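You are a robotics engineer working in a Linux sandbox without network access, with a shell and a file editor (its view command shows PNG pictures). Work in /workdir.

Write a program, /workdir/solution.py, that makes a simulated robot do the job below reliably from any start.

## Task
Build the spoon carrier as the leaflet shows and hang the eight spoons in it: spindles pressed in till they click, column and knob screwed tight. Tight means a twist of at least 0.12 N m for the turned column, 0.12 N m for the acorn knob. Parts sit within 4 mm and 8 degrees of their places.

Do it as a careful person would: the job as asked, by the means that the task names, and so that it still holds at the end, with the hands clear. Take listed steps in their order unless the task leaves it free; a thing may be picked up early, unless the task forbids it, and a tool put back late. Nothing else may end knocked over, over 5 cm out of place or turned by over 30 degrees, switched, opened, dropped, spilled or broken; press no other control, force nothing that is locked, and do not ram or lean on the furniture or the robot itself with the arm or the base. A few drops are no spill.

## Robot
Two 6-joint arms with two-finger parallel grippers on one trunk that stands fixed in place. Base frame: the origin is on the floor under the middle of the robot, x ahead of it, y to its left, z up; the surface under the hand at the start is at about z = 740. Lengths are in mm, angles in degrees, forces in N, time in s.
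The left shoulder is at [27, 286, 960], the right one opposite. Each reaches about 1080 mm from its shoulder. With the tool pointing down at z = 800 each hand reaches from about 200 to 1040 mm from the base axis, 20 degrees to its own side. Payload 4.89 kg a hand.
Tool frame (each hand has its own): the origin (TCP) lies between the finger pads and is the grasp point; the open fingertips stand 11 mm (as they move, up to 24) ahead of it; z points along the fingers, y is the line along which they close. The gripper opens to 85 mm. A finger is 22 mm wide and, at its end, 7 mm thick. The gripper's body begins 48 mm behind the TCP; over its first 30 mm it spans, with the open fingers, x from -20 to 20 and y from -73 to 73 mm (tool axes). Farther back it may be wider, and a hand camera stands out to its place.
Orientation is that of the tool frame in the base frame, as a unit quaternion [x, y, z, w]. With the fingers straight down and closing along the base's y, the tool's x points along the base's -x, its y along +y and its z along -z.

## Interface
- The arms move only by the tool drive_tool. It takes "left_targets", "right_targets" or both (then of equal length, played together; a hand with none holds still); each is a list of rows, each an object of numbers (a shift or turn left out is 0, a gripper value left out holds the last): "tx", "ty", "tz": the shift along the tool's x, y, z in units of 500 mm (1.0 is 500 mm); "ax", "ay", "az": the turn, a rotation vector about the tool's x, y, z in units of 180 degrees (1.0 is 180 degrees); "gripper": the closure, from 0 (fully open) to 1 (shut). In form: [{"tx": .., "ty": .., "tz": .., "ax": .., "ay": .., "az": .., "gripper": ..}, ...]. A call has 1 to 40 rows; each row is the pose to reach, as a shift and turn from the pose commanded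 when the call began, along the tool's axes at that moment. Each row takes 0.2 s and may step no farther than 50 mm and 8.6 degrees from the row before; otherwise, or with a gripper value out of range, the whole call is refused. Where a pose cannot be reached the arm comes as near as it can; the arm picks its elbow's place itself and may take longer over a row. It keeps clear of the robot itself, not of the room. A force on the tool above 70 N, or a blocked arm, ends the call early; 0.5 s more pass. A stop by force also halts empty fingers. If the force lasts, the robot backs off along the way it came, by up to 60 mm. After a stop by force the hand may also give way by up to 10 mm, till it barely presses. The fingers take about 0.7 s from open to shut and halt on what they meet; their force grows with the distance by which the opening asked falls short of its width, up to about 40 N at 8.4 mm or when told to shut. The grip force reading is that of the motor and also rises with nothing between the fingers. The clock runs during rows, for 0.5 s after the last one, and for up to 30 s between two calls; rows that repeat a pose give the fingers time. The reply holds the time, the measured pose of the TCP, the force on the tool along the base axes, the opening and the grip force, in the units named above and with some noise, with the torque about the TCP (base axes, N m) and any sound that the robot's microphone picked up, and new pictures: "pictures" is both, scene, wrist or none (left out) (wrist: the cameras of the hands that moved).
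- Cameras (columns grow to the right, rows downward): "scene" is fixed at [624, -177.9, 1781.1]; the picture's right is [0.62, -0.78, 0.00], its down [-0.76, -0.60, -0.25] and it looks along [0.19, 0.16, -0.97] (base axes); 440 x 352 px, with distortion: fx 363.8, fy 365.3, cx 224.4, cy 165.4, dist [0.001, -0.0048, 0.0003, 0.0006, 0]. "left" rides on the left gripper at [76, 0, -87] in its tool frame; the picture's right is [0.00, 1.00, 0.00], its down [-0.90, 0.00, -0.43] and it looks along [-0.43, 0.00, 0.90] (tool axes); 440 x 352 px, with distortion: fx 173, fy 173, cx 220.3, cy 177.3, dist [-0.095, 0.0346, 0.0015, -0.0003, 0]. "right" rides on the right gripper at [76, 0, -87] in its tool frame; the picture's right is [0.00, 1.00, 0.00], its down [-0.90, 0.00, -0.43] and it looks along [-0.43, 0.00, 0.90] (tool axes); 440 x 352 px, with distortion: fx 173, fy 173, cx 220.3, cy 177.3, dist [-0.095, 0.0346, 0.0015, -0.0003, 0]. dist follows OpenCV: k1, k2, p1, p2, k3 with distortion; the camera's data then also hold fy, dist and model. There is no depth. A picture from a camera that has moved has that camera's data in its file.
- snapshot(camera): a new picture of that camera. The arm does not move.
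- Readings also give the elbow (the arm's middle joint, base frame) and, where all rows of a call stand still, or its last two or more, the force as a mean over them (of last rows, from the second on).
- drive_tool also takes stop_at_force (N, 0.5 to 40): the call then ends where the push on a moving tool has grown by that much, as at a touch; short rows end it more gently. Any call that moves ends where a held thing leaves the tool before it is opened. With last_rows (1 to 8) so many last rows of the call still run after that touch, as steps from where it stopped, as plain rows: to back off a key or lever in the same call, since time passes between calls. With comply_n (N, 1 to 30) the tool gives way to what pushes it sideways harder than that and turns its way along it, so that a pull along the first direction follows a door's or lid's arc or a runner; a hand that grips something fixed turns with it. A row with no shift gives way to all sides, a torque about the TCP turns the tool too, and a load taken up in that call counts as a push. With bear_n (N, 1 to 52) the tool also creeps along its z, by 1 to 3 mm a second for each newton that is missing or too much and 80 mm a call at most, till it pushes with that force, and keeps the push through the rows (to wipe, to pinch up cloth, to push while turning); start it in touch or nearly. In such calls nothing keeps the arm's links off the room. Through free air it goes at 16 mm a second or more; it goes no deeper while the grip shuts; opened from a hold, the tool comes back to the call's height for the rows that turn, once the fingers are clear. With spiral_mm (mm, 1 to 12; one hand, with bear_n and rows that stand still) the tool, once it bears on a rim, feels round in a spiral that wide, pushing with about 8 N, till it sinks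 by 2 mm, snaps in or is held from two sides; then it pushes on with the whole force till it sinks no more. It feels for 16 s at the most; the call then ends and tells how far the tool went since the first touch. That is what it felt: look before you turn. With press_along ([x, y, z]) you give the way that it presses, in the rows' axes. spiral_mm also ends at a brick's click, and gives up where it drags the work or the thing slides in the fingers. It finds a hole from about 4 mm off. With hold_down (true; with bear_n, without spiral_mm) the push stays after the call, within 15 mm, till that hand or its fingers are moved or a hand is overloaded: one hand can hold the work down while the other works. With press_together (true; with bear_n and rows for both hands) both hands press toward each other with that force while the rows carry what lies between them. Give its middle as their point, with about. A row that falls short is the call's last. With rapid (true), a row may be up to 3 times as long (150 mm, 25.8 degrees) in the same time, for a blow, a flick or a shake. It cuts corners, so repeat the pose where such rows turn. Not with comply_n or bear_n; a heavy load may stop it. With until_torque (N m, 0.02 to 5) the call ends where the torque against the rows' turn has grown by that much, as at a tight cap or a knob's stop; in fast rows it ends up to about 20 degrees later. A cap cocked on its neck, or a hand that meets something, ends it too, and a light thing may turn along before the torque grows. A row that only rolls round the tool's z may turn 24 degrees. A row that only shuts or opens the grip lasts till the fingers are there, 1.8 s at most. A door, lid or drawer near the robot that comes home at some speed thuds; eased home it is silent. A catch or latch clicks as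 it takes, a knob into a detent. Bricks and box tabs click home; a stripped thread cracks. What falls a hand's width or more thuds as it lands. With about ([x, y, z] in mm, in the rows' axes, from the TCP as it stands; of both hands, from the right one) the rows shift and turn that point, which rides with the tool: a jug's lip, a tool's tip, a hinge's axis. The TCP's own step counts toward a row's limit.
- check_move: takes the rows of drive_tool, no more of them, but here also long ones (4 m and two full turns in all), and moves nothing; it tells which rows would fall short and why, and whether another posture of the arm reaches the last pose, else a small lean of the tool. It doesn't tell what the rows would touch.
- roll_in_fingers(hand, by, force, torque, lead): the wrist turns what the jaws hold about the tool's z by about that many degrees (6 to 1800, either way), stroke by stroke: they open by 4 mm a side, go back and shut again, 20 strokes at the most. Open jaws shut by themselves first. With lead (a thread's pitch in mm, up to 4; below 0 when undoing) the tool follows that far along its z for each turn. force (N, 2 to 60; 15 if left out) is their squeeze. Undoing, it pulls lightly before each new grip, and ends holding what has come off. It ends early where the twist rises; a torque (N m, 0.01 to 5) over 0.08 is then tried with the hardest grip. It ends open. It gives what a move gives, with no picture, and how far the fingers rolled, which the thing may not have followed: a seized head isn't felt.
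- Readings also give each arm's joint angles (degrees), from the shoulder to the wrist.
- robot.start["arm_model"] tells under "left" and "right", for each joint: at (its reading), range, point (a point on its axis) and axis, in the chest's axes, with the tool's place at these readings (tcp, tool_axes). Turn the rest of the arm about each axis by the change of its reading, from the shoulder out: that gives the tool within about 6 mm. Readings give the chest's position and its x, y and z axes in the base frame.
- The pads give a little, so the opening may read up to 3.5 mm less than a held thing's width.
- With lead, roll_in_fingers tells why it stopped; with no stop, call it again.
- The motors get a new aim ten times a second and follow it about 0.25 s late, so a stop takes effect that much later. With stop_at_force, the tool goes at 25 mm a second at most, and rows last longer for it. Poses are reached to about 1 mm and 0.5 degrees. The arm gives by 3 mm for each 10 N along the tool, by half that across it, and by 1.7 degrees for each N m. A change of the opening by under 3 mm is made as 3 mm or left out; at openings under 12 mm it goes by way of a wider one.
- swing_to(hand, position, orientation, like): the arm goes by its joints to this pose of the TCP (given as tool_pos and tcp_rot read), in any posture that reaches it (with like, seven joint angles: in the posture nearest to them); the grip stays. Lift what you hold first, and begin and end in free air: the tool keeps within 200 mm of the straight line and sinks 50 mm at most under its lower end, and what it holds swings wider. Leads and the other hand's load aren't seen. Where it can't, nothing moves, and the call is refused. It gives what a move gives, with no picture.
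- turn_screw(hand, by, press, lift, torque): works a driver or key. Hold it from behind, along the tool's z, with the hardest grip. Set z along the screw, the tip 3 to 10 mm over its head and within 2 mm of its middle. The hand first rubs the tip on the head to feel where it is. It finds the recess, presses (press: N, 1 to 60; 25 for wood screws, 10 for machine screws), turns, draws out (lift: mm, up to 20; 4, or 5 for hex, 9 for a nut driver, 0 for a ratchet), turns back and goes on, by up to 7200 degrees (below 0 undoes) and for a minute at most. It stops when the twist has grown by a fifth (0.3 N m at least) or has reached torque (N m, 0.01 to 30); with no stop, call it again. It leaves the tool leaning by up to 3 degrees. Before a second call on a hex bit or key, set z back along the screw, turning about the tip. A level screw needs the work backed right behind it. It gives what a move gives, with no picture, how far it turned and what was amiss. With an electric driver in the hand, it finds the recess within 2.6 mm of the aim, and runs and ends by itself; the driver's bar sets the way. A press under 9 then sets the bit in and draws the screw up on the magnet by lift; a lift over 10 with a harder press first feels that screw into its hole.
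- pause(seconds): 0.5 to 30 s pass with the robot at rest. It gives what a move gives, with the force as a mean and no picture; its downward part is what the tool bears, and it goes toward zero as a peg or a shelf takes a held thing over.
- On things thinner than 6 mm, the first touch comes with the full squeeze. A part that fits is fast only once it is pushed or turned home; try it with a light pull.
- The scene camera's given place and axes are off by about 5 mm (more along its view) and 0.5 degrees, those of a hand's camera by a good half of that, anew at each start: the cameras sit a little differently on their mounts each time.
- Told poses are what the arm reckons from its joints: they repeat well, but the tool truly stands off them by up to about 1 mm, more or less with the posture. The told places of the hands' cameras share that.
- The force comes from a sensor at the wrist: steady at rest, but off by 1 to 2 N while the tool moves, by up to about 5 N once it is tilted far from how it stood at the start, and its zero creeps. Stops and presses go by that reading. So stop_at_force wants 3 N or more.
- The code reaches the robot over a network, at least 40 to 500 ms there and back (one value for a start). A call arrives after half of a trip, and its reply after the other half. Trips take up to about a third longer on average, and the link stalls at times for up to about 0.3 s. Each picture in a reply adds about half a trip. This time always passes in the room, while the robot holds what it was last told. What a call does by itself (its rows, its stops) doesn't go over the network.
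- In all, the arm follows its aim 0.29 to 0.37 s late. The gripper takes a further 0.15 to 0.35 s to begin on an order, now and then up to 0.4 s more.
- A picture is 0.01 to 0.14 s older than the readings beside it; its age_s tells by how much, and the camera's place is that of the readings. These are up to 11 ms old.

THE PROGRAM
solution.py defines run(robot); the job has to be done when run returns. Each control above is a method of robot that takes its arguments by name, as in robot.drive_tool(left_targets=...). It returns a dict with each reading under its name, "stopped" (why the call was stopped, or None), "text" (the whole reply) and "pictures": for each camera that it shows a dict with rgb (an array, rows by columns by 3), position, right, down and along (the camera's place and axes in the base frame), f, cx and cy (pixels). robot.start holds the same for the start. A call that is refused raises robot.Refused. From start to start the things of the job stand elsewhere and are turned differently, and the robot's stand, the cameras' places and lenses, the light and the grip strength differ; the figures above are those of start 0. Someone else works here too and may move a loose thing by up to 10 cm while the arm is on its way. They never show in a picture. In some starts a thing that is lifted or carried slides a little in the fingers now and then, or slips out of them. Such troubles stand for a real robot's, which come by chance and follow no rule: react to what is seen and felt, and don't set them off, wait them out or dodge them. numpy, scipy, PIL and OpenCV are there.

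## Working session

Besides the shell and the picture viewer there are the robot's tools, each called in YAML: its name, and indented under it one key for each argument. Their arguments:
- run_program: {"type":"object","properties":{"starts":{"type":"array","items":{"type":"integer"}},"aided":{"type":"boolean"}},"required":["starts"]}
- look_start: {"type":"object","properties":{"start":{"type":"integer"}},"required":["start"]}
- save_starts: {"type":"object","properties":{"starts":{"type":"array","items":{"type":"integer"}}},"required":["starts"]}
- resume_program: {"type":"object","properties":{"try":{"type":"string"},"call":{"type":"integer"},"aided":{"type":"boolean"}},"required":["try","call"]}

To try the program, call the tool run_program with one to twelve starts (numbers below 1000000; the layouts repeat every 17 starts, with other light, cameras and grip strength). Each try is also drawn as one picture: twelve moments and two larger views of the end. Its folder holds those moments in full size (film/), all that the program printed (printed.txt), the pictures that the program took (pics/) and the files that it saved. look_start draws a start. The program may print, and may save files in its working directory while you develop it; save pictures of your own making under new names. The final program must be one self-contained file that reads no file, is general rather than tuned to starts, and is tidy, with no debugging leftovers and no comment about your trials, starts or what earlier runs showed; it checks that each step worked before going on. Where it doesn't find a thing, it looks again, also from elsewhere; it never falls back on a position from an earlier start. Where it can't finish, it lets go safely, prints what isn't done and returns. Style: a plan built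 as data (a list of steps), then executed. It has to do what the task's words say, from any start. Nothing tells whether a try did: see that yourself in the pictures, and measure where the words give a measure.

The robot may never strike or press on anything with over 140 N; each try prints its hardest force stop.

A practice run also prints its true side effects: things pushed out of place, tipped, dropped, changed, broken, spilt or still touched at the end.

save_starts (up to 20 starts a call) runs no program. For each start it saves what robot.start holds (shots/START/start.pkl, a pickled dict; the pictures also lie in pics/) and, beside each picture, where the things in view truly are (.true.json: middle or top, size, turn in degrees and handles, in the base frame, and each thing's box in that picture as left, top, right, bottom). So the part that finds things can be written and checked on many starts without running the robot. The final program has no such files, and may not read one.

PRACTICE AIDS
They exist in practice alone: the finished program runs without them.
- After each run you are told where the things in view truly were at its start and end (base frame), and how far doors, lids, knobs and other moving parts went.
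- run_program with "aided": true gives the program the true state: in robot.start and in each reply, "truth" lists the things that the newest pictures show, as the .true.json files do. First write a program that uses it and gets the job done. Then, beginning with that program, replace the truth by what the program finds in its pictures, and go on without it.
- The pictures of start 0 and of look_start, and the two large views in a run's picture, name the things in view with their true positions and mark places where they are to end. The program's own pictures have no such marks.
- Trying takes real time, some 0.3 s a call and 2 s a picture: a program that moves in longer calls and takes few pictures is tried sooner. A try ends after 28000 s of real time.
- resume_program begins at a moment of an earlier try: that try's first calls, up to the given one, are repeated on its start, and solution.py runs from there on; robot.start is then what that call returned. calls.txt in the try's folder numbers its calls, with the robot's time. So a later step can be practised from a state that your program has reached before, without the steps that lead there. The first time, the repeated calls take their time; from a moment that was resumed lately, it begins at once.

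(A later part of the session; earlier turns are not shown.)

View /workdir/tmp/ends0.png

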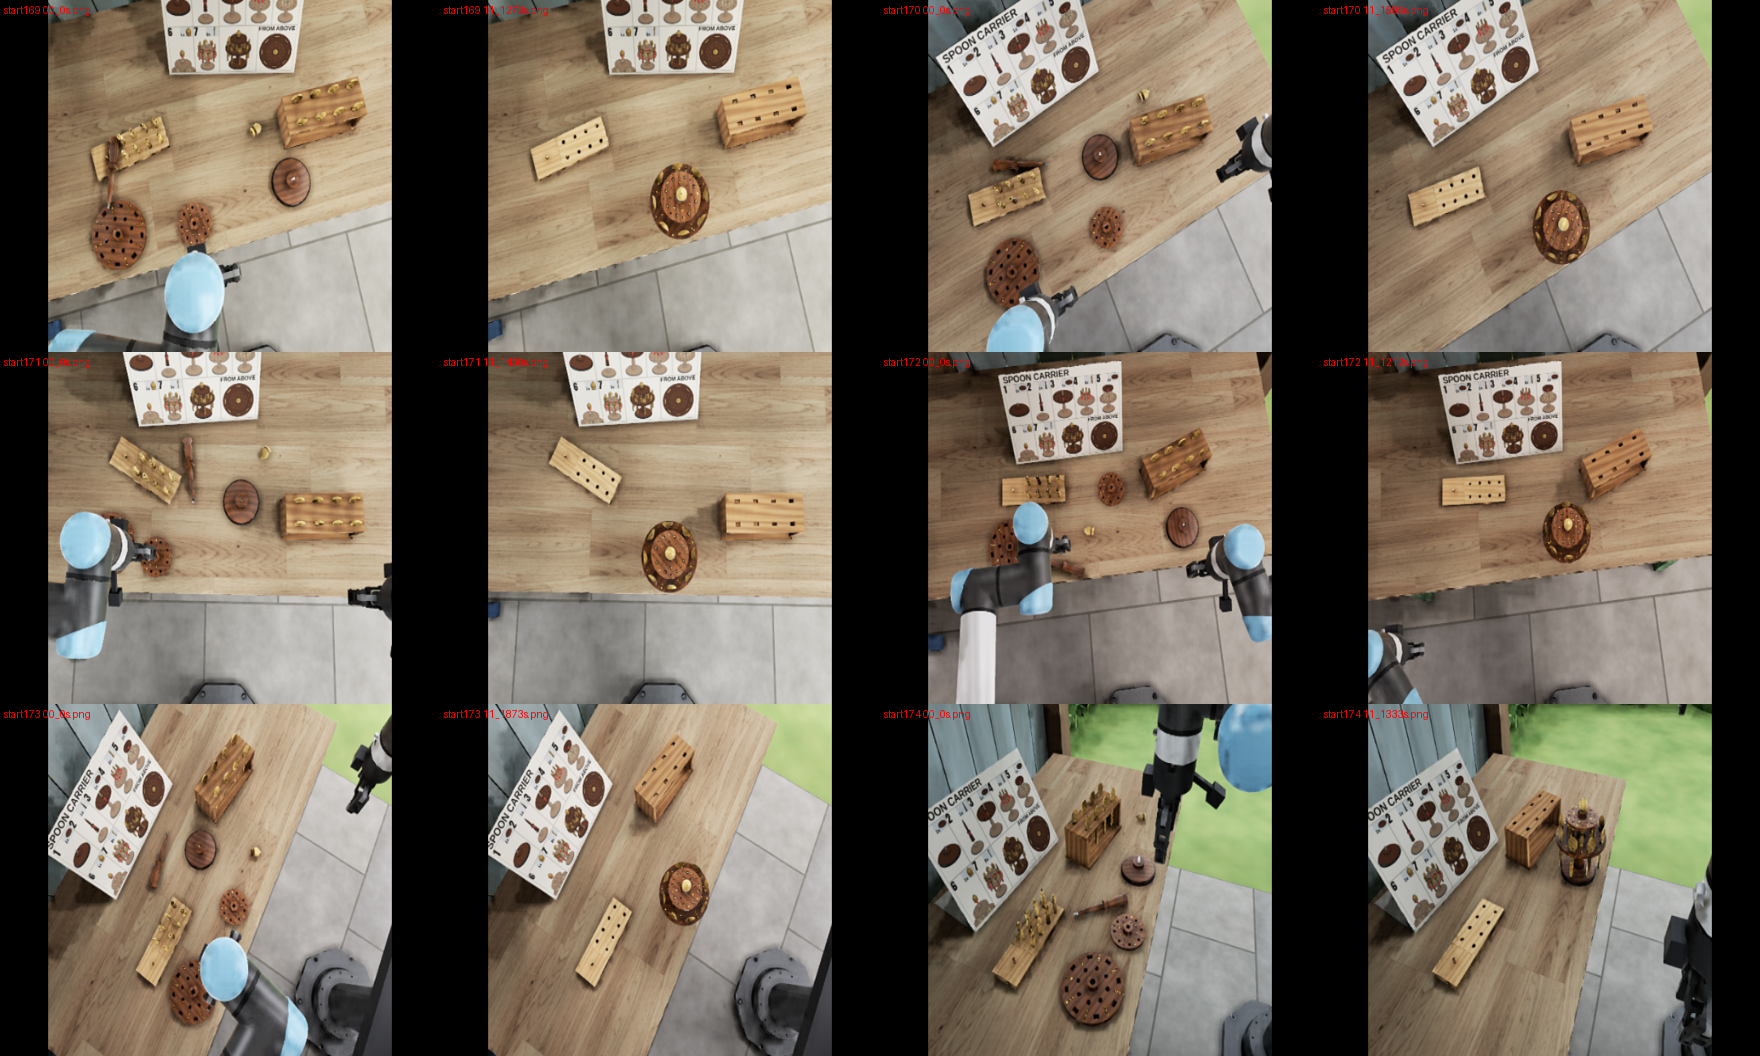

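View /workdir/tmp/ends1.png

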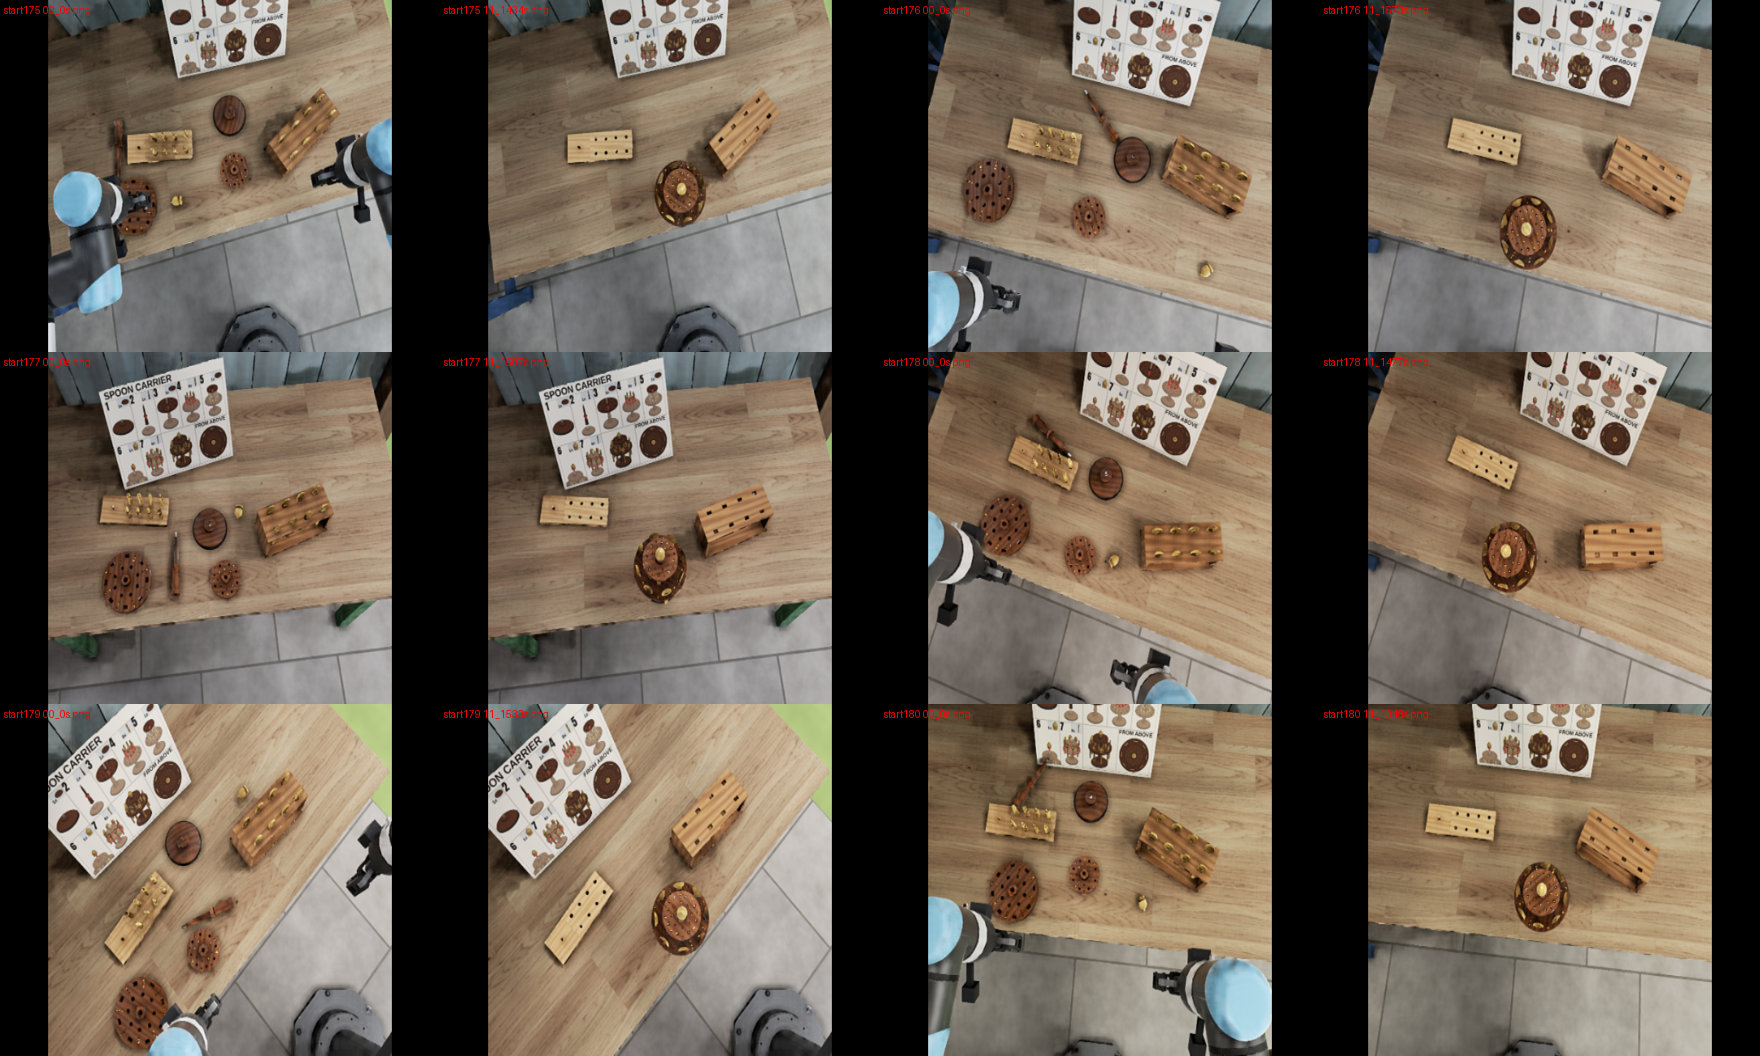

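run_program:
  starts: [181,182,183,184,185,186,187,188,189,190,191,192]

```text
start 181: the program ran to its end; ended at 1678 s after 556 calls; force stops 0; side effects: none; picture: runs/059_start181/film.png
truly, at the start (base frame, mm): round foot middle [687.0, -292.0, 766.0], turned 144.0 degrees; slotted wheel middle [729.0, 429.0, 751.0], turned -150.0 degrees; small wheel middle [722.0, 149.0, 751.0], turned 37.0 degrees; boxwood spoon middle [841.0, -193.0, 829.0], turned -82.0 degrees; boxwood spoon middle [848.0, -248.0, 829.0], turned -82.0 degrees; boxwood spoon middle [856.0, -304.0, 829.0], turned -82.0 degrees; boxwood spoon middle [864.0, -359.0, 829.0], turned -82.0 degrees; boxwood spoon middle [896.0, -185.0, 829.0], turned -82.0 degrees; boxwood spoon middle [904.0, -241.0, 829.0], turned -82.0 degrees; boxwood spoon middle [911.0, -296.0, 829.0], turned -82.0 degrees; boxwood spoon middle [919.0, -352.0, 829.0], turned -82.0 degrees; turned column middle [965.0, 50.0, 755.0], turned 30.0 degrees; acorn knob middle [829.0, -26.0, 753.0], turned -174.0 degrees; turned spindle middle [895.0, 276.0, 781.0], turned -98.0 degrees; turned spindle middle [890.0, 238.0, 781.0], turned -98.0 degrees; turned spindle middle [885.0, 200.0, 781.0], turned -98.0 degrees
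truly, at the end (base frame, mm): round foot middle [693.0, -15.0, 766.0], turned 156.0 degrees; slotted wheel middle [693.0, -15.0, 865.0], turned -146.0 degrees; small wheel middle [693.0, -14.0, 927.0], turned 35.0 degrees; boxwood spoon middle [734.0, -72.0, 843.0], turned 34.0 degrees; boxwood spoon middle [653.0, 44.0, 844.0], turned -146.0 degrees; boxwood spoon middle [681.0, -85.0, 844.0], turned -11.0 degrees; boxwood spoon middle [634.0, -55.0, 844.0], turned -56.0 degrees; boxwood spoon middle [752.0, 24.0, 844.0], turned 125.0 degrees; boxwood spoon middle [762.0, -28.0, 844.0], turned 80.0 degrees; boxwood spoon middle [707.0, 54.0, 844.0], turned 170.0 degrees; boxwood spoon middle [623.0, -2.0, 844.0], turned -100.0 degrees; turned column middle [693.0, -15.0, 865.0], turned -135.0 degrees; acorn knob middle [693.0, -15.0, 958.0], turned 153.0 degrees; turned spindle middle [733.0, -6.0, 890.0], turned -40.0 degrees; turned spindle middle [701.0, -55.0, 890.0], turned 109.0 degrees; turned spindle middle [670.0, -49.0, 890.0], turned -112.0 degrees
While trying to screw the knob tight: the knob slipped out of the fingers.
The carrier is built and the eight spoons hang in it.

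start 182: the program ran to its end; ended at 1754 s after 651 calls; force stops 0; side effects: sc spoon1 on the floor; picture: runs/059_start182/film.png
truly, at the start (base frame, mm): round foot middle [886.0, 68.0, 766.0], turned -116.0 degrees; slotted wheel middle [701.0, 472.0, 751.0], turned 34.0 degrees; small wheel middle [697.0, 217.0, 751.0], turned 71.0 degrees; boxwood spoon middle [828.0, -126.0, 829.0], turned -107.0 degrees; boxwood spoon middle [812.0, -180.0, 829.0], turned -107.0 degrees; boxwood spoon middle [796.0, -233.0, 829.0], turned -107.0 degrees; boxwood spoon middle [780.0, -287.0, 829.0], turned -107.0 degrees; boxwood spoon middle [882.0, -142.0, 829.0], turned -107.0 degrees; boxwood spoon middle [865.0, -196.0, 829.0], turned -107.0 degrees; boxwood spoon middle [849.0, -249.0, 829.0], turned -107.0 degrees; boxwood spoon middle [833.0, -303.0, 829.0], turned -107.0 degrees; turned column middle [1059.0, 303.0, 755.0], turned 140.0 degrees; acorn knob middle [980.0, -101.0, 753.0], turned -42.0 degrees; turned spindle middle [884.0, 365.0, 781.0], turned -89.0 degrees; turned spindle middle [885.0, 327.0, 781.0], turned -89.0 degrees; turned spindle middle [885.0, 289.0, 781.0], turned -89.0 degrees
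truly, at the end (base frame, mm): round foot middle [691.0, 33.0, 766.0], turned -117.0 degrees; slotted wheel middle [691.0, 33.0, 865.0], turned -93.0 degrees; small wheel middle [692.0, 33.0, 927.0], turned 87.0 degrees; boxwood spoon middle [644.0, 86.0, 843.0], turned -138.0 degrees; boxwood spoon middle [306.0, 44.0, 4.0], turned -2.0 degrees; boxwood spoon middle [621.0, 38.0, 843.0], turned -93.0 degrees; boxwood spoon middle [687.0, -37.0, 843.0], turned -4.0 degrees; boxwood spoon middle [745.0, 79.0, 843.0], turned 130.0 degrees; boxwood spoon middle [696.0, 103.0, 843.0], turned 175.0 degrees; boxwood spoon middle [737.0, -21.0, 843.0], turned 40.0 degrees; boxwood spoon middle [761.0, 29.0, 843.0], turned 85.0 degrees; turned column middle [691.0, 33.0, 865.0], turned 87.0 degrees; acorn knob middle [691.0, 33.0, 958.0], turned 179.0 degrees; turned spindle middle [705.0, -6.0, 890.0], turned 120.0 degrees; turned spindle middle [730.0, 46.0, 890.0], turned -33.0 degrees; turned spindle middle [728.0, 15.0, 890.0], turned -80.0 degrees
While trying to hang spoon 8: the spoon slipped out of the fingers.
While trying to hang spoon 8: the spoon wasn't found.
While trying to hang spoon 8: the spoon wasn't found.
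While trying to hang spoon 8: the right hand can't get a look at the spoon.
While trying to hang spoon 8: the right hand can't get a look at the spoon.
While trying to hang spoon 8: the right hand can't get a look at the spoon.
While trying to hang spoon 8: the right hand can't get a look at the spoon.
While trying to hang spoon 8: the right hand can't get a look at the spoon.
While trying to hang spoon 8: the right hand can't get a look at the spoon.
While trying to hang spoon 8: the right hand can't get a look at the spoon.
Not done: hang spoon 8.

start 183: the program ran to its end; ended at 2207 s after 764 calls; force stops 0; side effects: none; picture: runs/059_start183/film.png
truly, at the start (base frame, mm): round foot middle [776.0, 86.0, 766.0], turned 96.0 degrees; slotted wheel middle [703.0, 564.0, 751.0], turned 155.0 degrees; small wheel middle [751.0, 260.0, 751.0], turned 154.0 degrees; boxwood spoon middle [800.0, -111.0, 829.0], turned -72.0 degrees; boxwood spoon middle [818.0, -164.0, 829.0], turned -72.0 degrees; boxwood spoon middle [835.0, -217.0, 829.0], turned -72.0 degrees; boxwood spoon middle [853.0, -271.0, 829.0], turned -72.0 degrees; boxwood spoon middle [853.0, -93.0, 829.0], turned -72.0 degrees; boxwood spoon middle [871.0, -147.0, 829.0], turned -72.0 degrees; boxwood spoon middle [888.0, -200.0, 829.0], turned -72.0 degrees; boxwood spoon middle [906.0, -253.0, 829.0], turned -72.0 degrees; turned column middle [909.0, 482.0, 761.0], turned 30.0 degrees; acorn knob middle [925.0, 23.0, 753.0], turned -54.0 degrees; turned spindle middle [884.0, 358.0, 781.0], turned -96.0 degrees; turned spindle middle [880.0, 320.0, 781.0], turned -96.0 degrees; turned spindle middle [876.0, 282.0, 781.0], turned -96.0 degrees
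truly, at the end (base frame, mm): round foot middle [691.0, 56.0, 766.0], turned 96.0 degrees; slotted wheel middle [756.0, 335.0, 753.0], turned -85.0 degrees; small wheel middle [753.0, 264.0, 751.0], turned 153.0 degrees; boxwood spoon middle [800.0, -111.0, 829.0], turned -72.0 degrees; boxwood spoon middle [818.0, -164.0, 829.0], turned -72.0 degrees; boxwood spoon middle [835.0, -217.0, 829.0], turned -72.0 degrees; boxwood spoon middle [853.0, -271.0, 829.0], turned -72.0 degrees; boxwood spoon middle [853.0, -93.0, 829.0], turned -72.0 degrees; boxwood spoon middle [871.0, -147.0, 829.0], turned -72.0 degrees; boxwood spoon middle [888.0, -200.0, 829.0], turned -72.0 degrees; boxwood spoon middle [906.0, -253.0, 829.0], turned -72.0 degrees; turned column middle [691.0, 56.0, 865.0], turned 124.0 degrees; acorn knob middle [795.0, 425.0, 759.0], turned 59.0 degrees; turned spindle middle [884.0, 358.0, 781.0], turned -96.0 degrees; turned spindle middle [880.0, 320.0, 781.0], turned -96.0 degrees; turned spindle middle [876.0, 282.0, 781.0], turned -96.0 degrees
While trying to slide the slotted wheel onto the column: the slotted wheel slipped out of the fingers.
While trying to slide the slotted wheel onto the column: the slotted wheel wasn't found.
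While trying to slide the slotted wheel onto the column: the slotted wheel wasn't found.
While trying to slide the slotted wheel onto the column: the slotted wheel wasn't found.
While trying to slide the slotted wheel onto the column: the slotted wheel wasn't found.
While trying to slide the slotted wheel onto the column: the slotted wheel wasn't found.
While trying to slide the slotted wheel onto the column: the slotted wheel wasn't found.
While trying to slide the slotted wheel onto the column: the slotted wheel wasn't found.
While trying to slide the slotted wheel onto the column: the slotted wheel wasn't found.
While trying to slide the slotted wheel onto the column: the slotted wheel wasn't found.
Not done: slide the slotted wheel onto the column; press in spindle 1; press in spindle 2; press in spindle 3; press in spindle 4; press in spindle 5; press in spindle 6; press in spindle 7; press in spindle 8; set the small wheel onto the spindles; screw the knob tight; hang spoon 1; hang spoon 2; hang spoon 3; hang spoon 4; hang spoon 5; hang spoon 6; hang spoon 7; hang spoon 8.

start 184: the program ran to its end; ended at 1680 s after 591 calls; force stops 0; side effects: none; picture: runs/059_start184/film.png
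truly, at the start (base frame, mm): round foot middle [998.0, -7.0, 766.0], turned -94.0 degrees; slotted wheel middle [721.0, 444.0, 751.0], turned -132.0 degrees; small wheel middle [737.0, 215.0, 751.0], turned -1.0 degrees; boxwood spoon middle [687.0, -101.0, 829.0], turned -57.0 degrees; boxwood spoon middle [717.0, -149.0, 829.0], turned -57.0 degrees; boxwood spoon middle [747.0, -196.0, 829.0], turned -57.0 degrees; boxwood spoon middle [777.0, -243.0, 829.0], turned -57.0 degrees; boxwood spoon middle [734.0, -71.0, 829.0], turned -57.0 degrees; boxwood spoon middle [764.0, -118.0, 829.0], turned -57.0 degrees; boxwood spoon middle [794.0, -166.0, 829.0], turned -57.0 degrees; boxwood spoon middle [824.0, -213.0, 829.0], turned -57.0 degrees; turned column middle [859.0, 143.0, 755.0], turned -155.0 degrees; acorn knob middle [730.0, 101.0, 753.0], turned -153.0 degrees; turned spindle middle [879.0, 341.0, 781.0], turned -89.0 degrees; turned spindle middle [879.0, 303.0, 781.0], turned -89.0 degrees; turned spindle middle [880.0, 265.0, 781.0], turned -89.0 degrees
truly, at the end (base frame, mm): round foot middle [685.0, 93.0, 766.0], turned 150.0 degrees; slotted wheel middle [685.0, 93.0, 865.0], turned -137.0 degrees; small wheel middle [685.0, 93.0, 927.0], turned 88.0 degrees; boxwood spoon middle [681.0, 22.0, 843.0], turned -2.0 degrees; boxwood spoon middle [738.0, 141.0, 844.0], turned 133.0 degrees; boxwood spoon middle [615.0, 96.0, 843.0], turned -93.0 degrees; boxwood spoon middle [635.0, 46.0, 844.0], turned -47.0 degrees; boxwood spoon middle [756.0, 89.0, 843.0], turned 88.0 degrees; boxwood spoon middle [734.0, 42.0, 843.0], turned 43.0 degrees; boxwood spoon middle [689.0, 164.0, 843.0], turned 178.0 degrees; boxwood spoon middle [638.0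, 146.0, 843.0], turned -138.0 degrees; turned column middle [685.0, 93.0, 865.0], turned -135.0 degrees; acorn knob middle [685.0, 93.0, 958.0], turned -29.0 degrees; turned spindle middle [722.0, 76.0, 890.0], turned -168.0 degrees; turned spindle middle [671.0, 132.0, 890.0], turned -59.0 degrees; turned spindle middle [724.0, 107.0, 890.0], turned 13.0 degrees
While trying to screw the column tight onto the foot: the left arm was held up on its way.
While trying to press in spindle 3: the spindle slipped out of the fingers.
The carrier is built and the eight spoons hang in it.

start 185: the program ran to its end; ended at 1473 s after 515 calls; force stops 0; side effects: none; picture: runs/059_start185/film.png
truly, at the start (base frame, mm): round foot middle [904.0, 106.0, 766.0], turned 3.0 degrees; slotted wheel middle [708.0, 500.0, 751.0], turned -173.0 degrees; small wheel middle [700.0, 116.0, 751.0], turned -159.0 degrees; boxwood spoon middle [880.0, -47.0, 829.0], turned -107.0 degrees; boxwood spoon middle [864.0, -101.0, 829.0], turned -107.0 degrees; boxwood spoon middle [848.0, -154.0, 829.0], turned -107.0 degrees; boxwood spoon middle [831.0, -208.0, 829.0], turned -107.0 degrees; boxwood spoon middle [934.0, -63.0, 829.0], turned -107.0 degrees; boxwood spoon middle [917.0, -117.0, 829.0], turned -107.0 degrees; boxwood spoon middle [901.0, -171.0, 829.0], turned -107.0 degrees; boxwood spoon middle [885.0, -224.0, 829.0], turned -107.0 degrees; turned column middle [706.0, 381.0, 756.0], turned -158.0 degrees; acorn knob middle [797.0, -336.0, 753.0], turned -58.0 degrees; turned spindle middle [868.0, 398.0, 781.0], turned -103.0 degrees; turned spindle middle [859.0, 361.0, 781.0], turned -103.0 degrees; turned spindle middle [851.0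, 324.0, 781.0], turned -103.0 degrees
truly, at the end (base frame, mm): round foot middle [688.0, -16.0, 766.0], turned -19.0 degrees; slotted wheel middle [688.0, -16.0, 865.0], turned -135.0 degrees; small wheel middle [689.0, -16.0, 927.0], turned -135.0 degrees; boxwood spoon middle [638.0, -67.0, 844.0], turned -46.0 degrees; boxwood spoon middle [618.0, -16.0, 844.0], turned -91.0 degrees; boxwood spoon middle [638.0, 34.0, 844.0], turned -135.0 degrees; boxwood spoon middle [688.0, -87.0, 844.0], turned 0.0 degrees; boxwood spoon middle [689.0, 53.0, 844.0], turned 180.0 degrees; boxwood spoon middle [739.0, -66.0, 843.0], turned 47.0 degrees; boxwood spoon middle [739.0, 33.0, 843.0], turned 135.0 degrees; boxwood spoon middle [759.0, -17.0, 843.0], turned 90.0 degrees; turned column middle [688.0, -16.0, 865.0], turned 167.0 degrees; acorn knob middle [688.0, -16.0, 958.0], turned -158.0 degrees; turned spindle middle [704.0, -54.0, 890.0], turned 120.0 degrees; turned spindle middle [650.0, -32.0, 890.0], turned -150.0 degrees; turned spindle middle [650.0, 0.0, 890.0], turned -25.0 degrees
While trying to stand the knob ready: the knob isn't where it was.
While trying to press in spindle 8: the spindle slipped out of the fingers.
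The carrier is built and the eight spoons hang in it.

start 186: the program ran to its end; ended at 2768 s after 1076 calls; force stops 0; side effects: sc spoon2 on the floor; picture: runs/059_start186/film.png
truly, at the start (base frame, mm): round foot middle [715.0, -196.0, 766.0], turned -84.0 degrees; slotted wheel middle [706.0, 359.0, 751.0], turned -103.0 degrees; small wheel middle [680.0, 125.0, 751.0], turned 21.0 degrees; boxwood spoon middle [828.0, -233.0, 829.0], turned -90.0 degrees; boxwood spoon middle [828.0, -289.0, 829.0], turned -90.0 degrees; boxwood spoon middle [828.0, -345.0, 829.0], turned -90.0 degrees; boxwood spoon middle [828.0, -401.0, 829.0], turned -90.0 degrees; boxwood spoon middle [884.0, -233.0, 829.0], turned -90.0 degrees; boxwood spoon middle [884.0, -289.0, 829.0], turned -90.0 degrees; boxwood spoon middle [884.0, -345.0, 829.0], turned -90.0 degrees; boxwood spoon middle [884.0, -401.0, 829.0], turned -90.0 degrees; turned column middle [855.0, 353.0, 771.0], turned 129.0 degrees; acorn knob middle [871.0, -120.0, 753.0], turned -69.0 degrees; turned spindle middle [888.0, 301.0, 781.0], turned -81.0 degrees; turned spindle middle [894.0, 264.0, 781.0], turned -81.0 degrees; turned spindle middle [900.0, 226.0, 781.0], turned -81.0 degrees
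truly, at the end (base frame, mm): round foot middle [698.0, -13.0, 766.0], turned -91.0 degrees; slotted wheel middle [698.0, -13.0, 865.0], turned -61.0 degrees; small wheel middle [698.0, -13.0, 927.0], turned 74.0 degrees; boxwood spoon middle [731.0, -74.0, 843.0], turned 31.0 degrees; boxwood spoon middle [663.0, 47.0, 843.0], turned -151.0 degrees; boxwood spoon middle [56.0, -509.0, 4.0], turned 118.0 degrees; boxwood spoon middle [630.0, 7.0, 843.0], turned -105.0 degrees; boxwood spoon middle [765.0, -32.0, 843.0], turned 75.0 degrees; boxwood spoon middle [758.0, 22.0, 843.0], turned 119.0 degrees; boxwood spoon middle [716.0, 54.0, 843.0], turned 164.0 degrees; boxwood spoon middle [884.0, -401.0, 829.0], turned -90.0 degrees; turned column middle [698.0, -13.0, 865.0], turned 46.0 degrees; acorn knob middle [698.0, -13.0, 958.0], turned -107.0 degrees; turned spindle middle [723.0, 19.0, 890.0], turned -168.0 degrees; turned spindle middle [703.0, -54.0, 890.0], turned -165.0 degrees; turned spindle middle [657.0, -18.0, 890.0], turned -154.0 degrees
While trying to press in spindle 2: the spindle slipped out of the fingers.
While trying to hang spoon 7: the spoon slipped out of the fingers.
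While trying to hang spoon 7: the spoon wasn't found.
While trying to hang spoon 7: the spoon wasn't found.
While trying to hang spoon 7: the spoon wasn't found.
While trying to hang spoon 7: the spoon wasn't found.
While trying to hang spoon 7: the spoon wasn't found.
While trying to hang spoon 7: the spoon wasn't found.
While trying to hang spoon 7: the spoon wasn't found.
While trying to hang spoon 7: the right hand can't get a look at the spoon.
While trying to hang spoon 7: the right hand can't get a look at the spoon.
Not done: hang spoon 7; hang spoon 8.

start 187: the program ran to its end; ended at 1335 s after 507 calls; force stops 0; side effects: none; picture: runs/059_start187/film.png
truly, at the start (base frame, mm): round foot middle [889.0, -42.0, 766.0], turned -79.0 degrees; slotted wheel middle [749.0, 339.0, 751.0], turned -71.0 degrees; small wheel middle [715.0, 21.0, 751.0], turned -55.0 degrees; boxwood spoon middle [831.0, -181.0, 829.0], turned -101.0 degrees; boxwood spoon middle [820.0, -236.0, 829.0], turned -101.0 degrees; boxwood spoon middle [809.0, -291.0, 829.0], turned -101.0 degrees; boxwood spoon middle [798.0, -346.0, 829.0], turned -101.0 degrees; boxwood spoon middle [885.0, -192.0, 829.0], turned -101.0 degrees; boxwood spoon middle [875.0, -247.0, 829.0], turned -101.0 degrees; boxwood spoon middle [864.0, -302.0, 829.0], turned -101.0 degrees; boxwood spoon middle [853.0, -357.0, 829.0], turned -101.0 degrees; turned column middle [987.0, 207.0, 755.0], turned 155.0 degrees; acorn knob middle [976.0, -257.0, 753.0], turned -86.0 degrees; turned spindle middle [913.0, 300.0, 781.0], turned -98.0 degrees; turned spindle middle [907.0, 262.0, 781.0], turned -98.0 degrees; turned spindle middle [902.0, 224.0, 781.0], turned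 -98.0 degrees
truly, at the end (base frame, mm): round foot middle [698.0, -9.0, 766.0], turned -67.0 degrees; slotted wheel middle [698.0, -9.0, 865.0], turned -43.0 degrees; small wheel middle [698.0, -9.0, 927.0], turned -43.0 degrees; boxwood spoon middle [627.0, -11.0, 843.0], turned -88.0 degrees; boxwood spoon middle [650.0, -60.0, 843.0], turned -43.0 degrees; boxwood spoon middle [702.0, -78.0, 843.0], turned 1.0 degrees; boxwood spoon middle [647.0, 40.0, 843.0], turned -133.0 degrees; boxwood spoon middle [697.0, 60.0, 843.0], turned -178.0 degrees; boxwood spoon middle [750.0, -57.0, 843.0], turned 46.0 degrees; boxwood spoon middle [769.0, -6.0, 843.0], turned 92.0 degrees; boxwood spoon middle [746.0, 42.0, 843.0], turned 137.0 degrees; turned column middle [698.0, -9.0, 865.0], turned 40.0 degrees; acorn knob middle [698.0, -9.0, 958.0], turned -175.0 degrees; turned spindle middle [735.0, 8.0, 890.0], turned -43.0 degrees; turned spindle middle [715.0, -46.0, 890.0], turned 121.0 degrees; turned spindle middle [684.0, -47.0, 890.0], turned -104.0 degrees
The carrier is built and the eight spoons hang in it.

start 188: the program ran to its end; ended at 1301 s after 464 calls; force stops 0; side effects: none; picture: runs/059_start188/film.png
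truly, at the start (base frame, mm): round foot middle [844.0, -57.0, 766.0], turned 92.0 degrees; slotted wheel middle [726.0, 386.0, 751.0], turned 88.0 degrees; small wheel middle [694.0, 228.0, 751.0], turned -87.0 degrees; boxwood spoon middle [771.0, -227.0, 829.0], turned -89.0 degrees; boxwood spoon middle [773.0, -283.0, 829.0], turned -89.0 degrees; boxwood spoon middle [774.0, -339.0, 829.0], turned -89.0 degrees; boxwood spoon middle [776.0, -395.0, 829.0], turned -89.0 degrees; boxwood spoon middle [827.0, -226.0, 829.0], turned -89.0 degrees; boxwood spoon middle [829.0, -282.0, 829.0], turned -89.0 degrees; boxwood spoon middle [830.0, -338.0, 829.0], turned -89.0 degrees; boxwood spoon middle [832.0, -394.0, 829.0], turned -89.0 degrees; turned column middle [925.0, 119.0, 755.0], turned -171.0 degrees; acorn knob middle [976.0, -137.0, 753.0], turned 142.0 degrees; turned spindle middle [914.0, 298.0, 781.0], turned -117.0 degrees; turned spindle middle [897.0, 264.0, 781.0], turned -117.0 degrees; turned spindle middle [879.0, 230.0, 781.0], turned -117.0 degrees
truly, at the end (base frame, mm): round foot middle [692.0, -14.0, 766.0], turned 91.0 degrees; slotted wheel middle [692.0, -14.0, 865.0], turned 123.0 degrees; small wheel middle [693.0, -14.0, 927.0], turned -102.0 degrees; boxwood spoon middle [677.0, -83.0, 844.0], turned -12.0 degrees; boxwood spoon middle [654.0, 43.0, 843.0], turned -148.0 degrees; boxwood spoon middle [623.0, -1.0, 843.0], turned -103.0 degrees; boxwood spoon middle [633.0, -53.0, 843.0], turned -57.0 degrees; boxwood spoon middle [707.0, 53.0, 844.0], turned 168.0 degrees; boxwood spoon middle [761.0, -29.0, 843.0], turned 79.0 degrees; boxwood spoon middle [731.0, -74.0, 843.0], turned 35.0 degrees; boxwood spoon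 middle [750.0, 23.0, 843.0], turned 123.0 degrees; turned column middle [692.0, -14.0, 865.0], turned 46.0 degrees; acorn knob middle [692.0, -14.0, 958.0], turned -136.0 degrees; turned spindle middle [700.0, -55.0, 890.0], turned -56.0 degrees; turned spindle middle [733.0, -7.0, 890.0], turned -87.0 degrees; turned spindle middle [726.0, -38.0, 890.0], turned -177.0 degrees
The carrier is built and the eight spoons hang in it.

start 189: the program ran to its end; ended at 1423 s after 460 calls; force stops 0; side effects: none; picture: runs/059_start189/film.png
truly, at the start (base frame, mm): round foot middle [712.0, -194.0, 766.0], turned -174.0 degrees; slotted wheel middle [718.0, 458.0, 751.0], turned -168.0 degrees; small wheel middle [860.0, 64.0, 751.0], turned -31.0 degrees; boxwood spoon middle [843.0, -113.0, 829.0], turned -71.0 degrees; boxwood spoon middle [861.0, -166.0, 829.0], turned -71.0 degrees; boxwood spoon middle [879.0, -219.0, 829.0], turned -71.0 degrees; boxwood spoon middle [897.0, -272.0, 829.0], turned -71.0 degrees; boxwood spoon middle [896.0, -95.0, 829.0], turned -71.0 degrees; boxwood spoon middle [914.0, -148.0, 829.0], turned -71.0 degrees; boxwood spoon middle [932.0, -201.0, 829.0], turned -71.0 degrees; boxwood spoon middle [950.0, -254.0, 829.0], turned -71.0 degrees; turned column middle [643.0, 275.0, 755.0], turned 71.0 degrees; acorn knob middle [737.0, 163.0, 753.0], turned 75.0 degrees; turned spindle middle [862.0, 377.0, 781.0], turned -93.0 degrees; turned spindle middle [860.0, 339.0, 781.0], turned -93.0 degrees; turned spindle middle [858.0, 301.0, 781.0], turned -93.0 degrees
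truly, at the end (base frame, mm): round foot middle [692.0, 30.0, 766.0], turned 107.0 degrees; slotted wheel middle [692.0, 30.0, 865.0], turned 15.0 degrees; small wheel middle [692.0, 31.0, 927.0], turned -75.0 degrees; boxwood spoon middle [625.0, 13.0, 844.0], turned -75.0 degrees; boxwood spoon middle [632.0, 66.0, 844.0], turned -119.0 degrees; boxwood spoon middle [674.0, 99.0, 844.0], turned -164.0 degrees; boxwood spoon middle [710.0, -38.0, 844.0], turned 16.0 degrees; boxwood spoon middle [752.0, -3.0, 844.0], turned 60.0 degrees; boxwood spoon middle [759.0, 49.0, 844.0], turned 104.0 degrees; boxwood spoon middle [657.0, -29.0, 844.0], turned -30.0 degrees; boxwood spoon middle [728.0, 92.0, 843.0], turned 149.0 degrees; turned column middle [692.0, 30.0, 865.0], turned 64.0 degrees; acorn knob middle [692.0, 30.0, 958.0], turned 82.0 degrees; turned spindle middle [732.0, 25.0, 890.0], turned 132.0 degrees; turned spindle middle [686.0, -10.0, 890.0], turned 119.0 degrees; turned spindle middle [717.0, -2.0, 890.0], turned 74.0 degrees
The carrier is built and the eight spoons hang in it.

start 190: the program ran to its end; ended at 2198 s after 738 calls; force stops 0; side effects: none; picture: runs/059_start190/film.png
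truly, at the start (base frame, mm): round foot middle [899.0, -79.0, 766.0], turned -172.0 degrees; slotted wheel middle [720.0, 287.0, 751.0], turned 171.0 degrees; small wheel middle [704.0, 13.0, 751.0], turned -11.0 degrees; boxwood spoon middle [907.0, -222.0, 829.0], turned -101.0 degrees; boxwood spoon middle [896.0, -277.0, 829.0], turned -101.0 degrees; boxwood spoon middle [885.0, -332.0, 829.0], turned -101.0 degrees; boxwood spoon middle [874.0, -387.0, 829.0], turned -101.0 degrees; boxwood spoon middle [962.0, -233.0, 829.0], turned -101.0 degrees; boxwood spoon middle [951.0, -288.0, 829.0], turned -101.0 degrees; boxwood spoon middle [940.0, -343.0, 829.0], turned -101.0 degrees; boxwood spoon middle [928.0, -398.0, 829.0], turned -101.0 degrees; turned column middle [1019.0, 22.0, 755.0], turned -76.0 degrees; acorn knob middle [706.0, -172.0, 753.0], turned -148.0 degrees; turned spindle middle [859.0, 233.0, 781.0], turned -92.0 degrees; turned spindle middle [858.0, 195.0, 781.0], turned -92.0 degrees; turned spindle middle [856.0, 157.0, 781.0], turned -92.0 degrees
truly, at the end (base frame, mm): round foot middle [692.0, -19.0, 766.0], turned -168.0 degrees; slotted wheel middle [692.0, -19.0, 865.0], turned -134.0 degrees; small wheel middle [692.0, -19.0, 927.0], turned 1.0 degrees; boxwood spoon middle [908.0, -221.0, 829.0], turned -101.0 degrees; boxwood spoon middle [896.0, -276.0, 829.0], turned -101.0 degrees; boxwood spoon middle [692.0, -88.0, 843.0], turned -1.0 degrees; boxwood spoon middle [741.0, -67.0, 843.0], turned 46.0 degrees; boxwood spoon middle [690.0, 52.0, 843.0], turned -179.0 degrees; boxwood spoon middle [761.0, -16.0, 843.0], turned 91.0 degrees; boxwood spoon middle [641.0, 31.0, 843.0], turned -134.0 degrees; boxwood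 spoon middle [741.0, 31.0, 843.0], turned 134.0 degrees; turned column middle [692.0, -19.0, 865.0], turned 120.0 degrees; acorn knob middle [692.0, -19.0, 958.0], turned 97.0 degrees; turned spindle middle [730.0, -34.0, 890.0], turned -76.0 degrees; turned spindle middle [729.0, -2.0, 890.0], turned -11.0 degrees; turned spindle middle [708.0, -56.0, 890.0], turned -153.0 degrees
While trying to press in spindle 8: the spindle slipped out of the fingers.
While trying to hang spoon 7: the fingers didn't close properly on the spoon.
While trying to hang spoon 7: the fingers didn't close properly on the spoon.
While trying to hang spoon 7: the fingers didn't close properly on the spoon.
While trying to hang spoon 7: the fingers didn't close properly on the spoon.
While trying to hang spoon 7: the fingers didn't close properly on the spoon.
While trying to hang spoon 7: the fingers didn't close properly on the spoon.
While trying to hang spoon 7: the fingers didn't close properly on the spoon.
While trying to hang spoon 7: the fingers didn't close properly on the spoon.
While trying to hang spoon 7: the fingers didn't close properly on the spoon.
While trying to hang spoon 7: the fingers didn't close properly on the spoon.
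Not done: hang spoon 7; hang spoon 8.

start 191: the program ran to its end; ended at 1384 s after 474 calls; force stops 0; side effects: none; picture: runs/059_start191/film.png
truly, at the start (base frame, mm): round foot middle [697.0, -8.0, 766.0], turned -163.0 degrees; slotted wheel middle [724.0, 386.0, 751.0], turned -108.0 degrees; small wheel middle [674.0, 215.0, 751.0], turned -1.0 degrees; boxwood spoon middle [881.0, 4.0, 829.0], turned -102.0 degrees; boxwood spoon middle [869.0, -51.0, 829.0], turned -102.0 degrees; boxwood spoon middle [857.0, -106.0, 829.0], turned -102.0 degrees; boxwood spoon middle [845.0, -160.0, 829.0], turned -102.0 degrees; boxwood spoon middle [936.0, -8.0, 829.0], turned -102.0 degrees; boxwood spoon middle [924.0, -63.0, 829.0], turned -102.0 degrees; boxwood spoon middle [912.0, -118.0, 829.0], turned -102.0 degrees; boxwood spoon middle [899.0, -172.0, 829.0], turned -102.0 degrees; turned column middle [775.0, 176.0, 755.0], turned 37.0 degrees; acorn knob middle [748.0, -257.0, 753.0], turned 16.0 degrees; turned spindle middle [919.0, 351.0, 781.0], turned -97.0 degrees; turned spindle middle [914.0, 313.0, 781.0], turned -97.0 degrees; turned spindle middle [909.0, 276.0, 781.0], turned -97.0 degrees
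truly, at the end (base frame, mm): round foot middle [687.0, 1.0, 766.0], turned -153.0 degrees; slotted wheel middle [687.0, 0.0, 865.0], turned 137.0 degrees; small wheel middle [687.0, 1.0, 927.0], turned -43.0 degrees; boxwood spoon middle [616.0, -2.0, 843.0], turned -88.0 degrees; boxwood spoon middle [639.0, -52.0, 843.0], turned -43.0 degrees; boxwood spoon middle [735.0, 51.0, 843.0], turned 138.0 degrees; boxwood spoon middle [757.0, 3.0, 843.0], turned 93.0 degrees; boxwood spoon middle [739.0, -47.0, 843.0], turned 47.0 degrees; boxwood spoon middle [684.0, 70.0, 843.0], turned -179.0 degrees; boxwood spoon middle [635.0, 49.0, 843.0], turned -134.0 degrees; boxwood spoon middle [689.0, -71.0, 843.0], turned 2.0 degrees; turned column middle [687.0, 1.0, 865.0], turned 160.0 degrees; acorn knob middle [687.0, 1.0, 958.0], turned -114.0 degrees; turned spindle middle [724.0, 17.0, 890.0], turned -45.0 degrees; turned spindle middle [703.0, -37.0, 890.0], turned 123.0 degrees; turned spindle middle [672.0, -38.0, 890.0], turned -102.0 degrees
The carrier is built and the eight spoons hang in it.

start 192: the program ran to its end; ended at 1368 s after 463 calls; force stops 0; side effects: none; picture: runs/059_start192/film.png
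truly, at the start (base frame, mm): round foot middle [927.0, -17.0, 766.0], turned -26.0 degrees; slotted wheel middle [745.0, 382.0, 751.0], turned -99.0 degrees; small wheel middle [763.0, 3.0, 751.0], turned -169.0 degrees; boxwood spoon middle [742.0, -187.0, 829.0], turned -63.0 degrees; boxwood spoon middle [767.0, -237.0, 829.0], turned -63.0 degrees; boxwood spoon middle [792.0, -287.0, 829.0], turned -63.0 degrees; boxwood spoon middle [817.0, -337.0, 829.0], turned -63.0 degrees; boxwood spoon middle [792.0, -162.0, 829.0], turned -63.0 degrees; boxwood spoon middle [817.0, -212.0, 829.0], turned -63.0 degrees; boxwood spoon middle [842.0, -262.0, 829.0], turned -63.0 degrees; boxwood spoon middle [867.0, -312.0, 829.0], turned -63.0 degrees; turned column middle [912.0, 408.0, 755.0], turned 81.0 degrees; acorn knob middle [724.0, 228.0, 753.0], turned 84.0 degrees; turned spindle middle [873.0, 275.0, 781.0], turned -99.0 degrees; turned spindle middle [867.0, 238.0, 781.0], turned -99.0 degrees; turned spindle middle [861.0, 200.0, 781.0], turned -99.0 degrees
truly, at the end (base frame, mm): round foot middle [690.0, 15.0, 766.0], turned -11.0 degrees; slotted wheel middle [690.0, 15.0, 865.0], turned 179.0 degrees; small wheel middle [690.0, 16.0, 927.0], turned -136.0 degrees; boxwood spoon middle [692.0, 86.0, 843.0], turned 178.0 degrees; boxwood spoon middle [739.0, -35.0, 843.0], turned 44.0 degrees; boxwood spoon middle [688.0, -55.0, 843.0], turned -2.0 degrees; boxwood spoon middle [639.0, -35.0, 843.0], turned -47.0 degrees; boxwood spoon middle [741.0, 64.0, 843.0], turned 134.0 degrees; boxwood spoon middle [761.0, 12.0, 843.0], turned 89.0 degrees; boxwood spoon middle [641.0, 67.0, 843.0], turned -137.0 degrees; boxwood spoon middle [619.0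, 16.0, 843.0], turned -91.0 degrees; turned column middle [690.0, 15.0, 865.0], turned 111.0 degrees; acorn knob middle [690.0, 15.0, 958.0], turned 161.0 degrees; turned spindle middle [704.0, -23.0, 890.0], turned 119.0 degrees; turned spindle middle [651.0, 1.0, 890.0], turned -150.0 degrees; turned spindle middle [652.0, 32.0, 890.0], turned -33.0 degrees
The carrier is built and the eight spoons hang in it.
```

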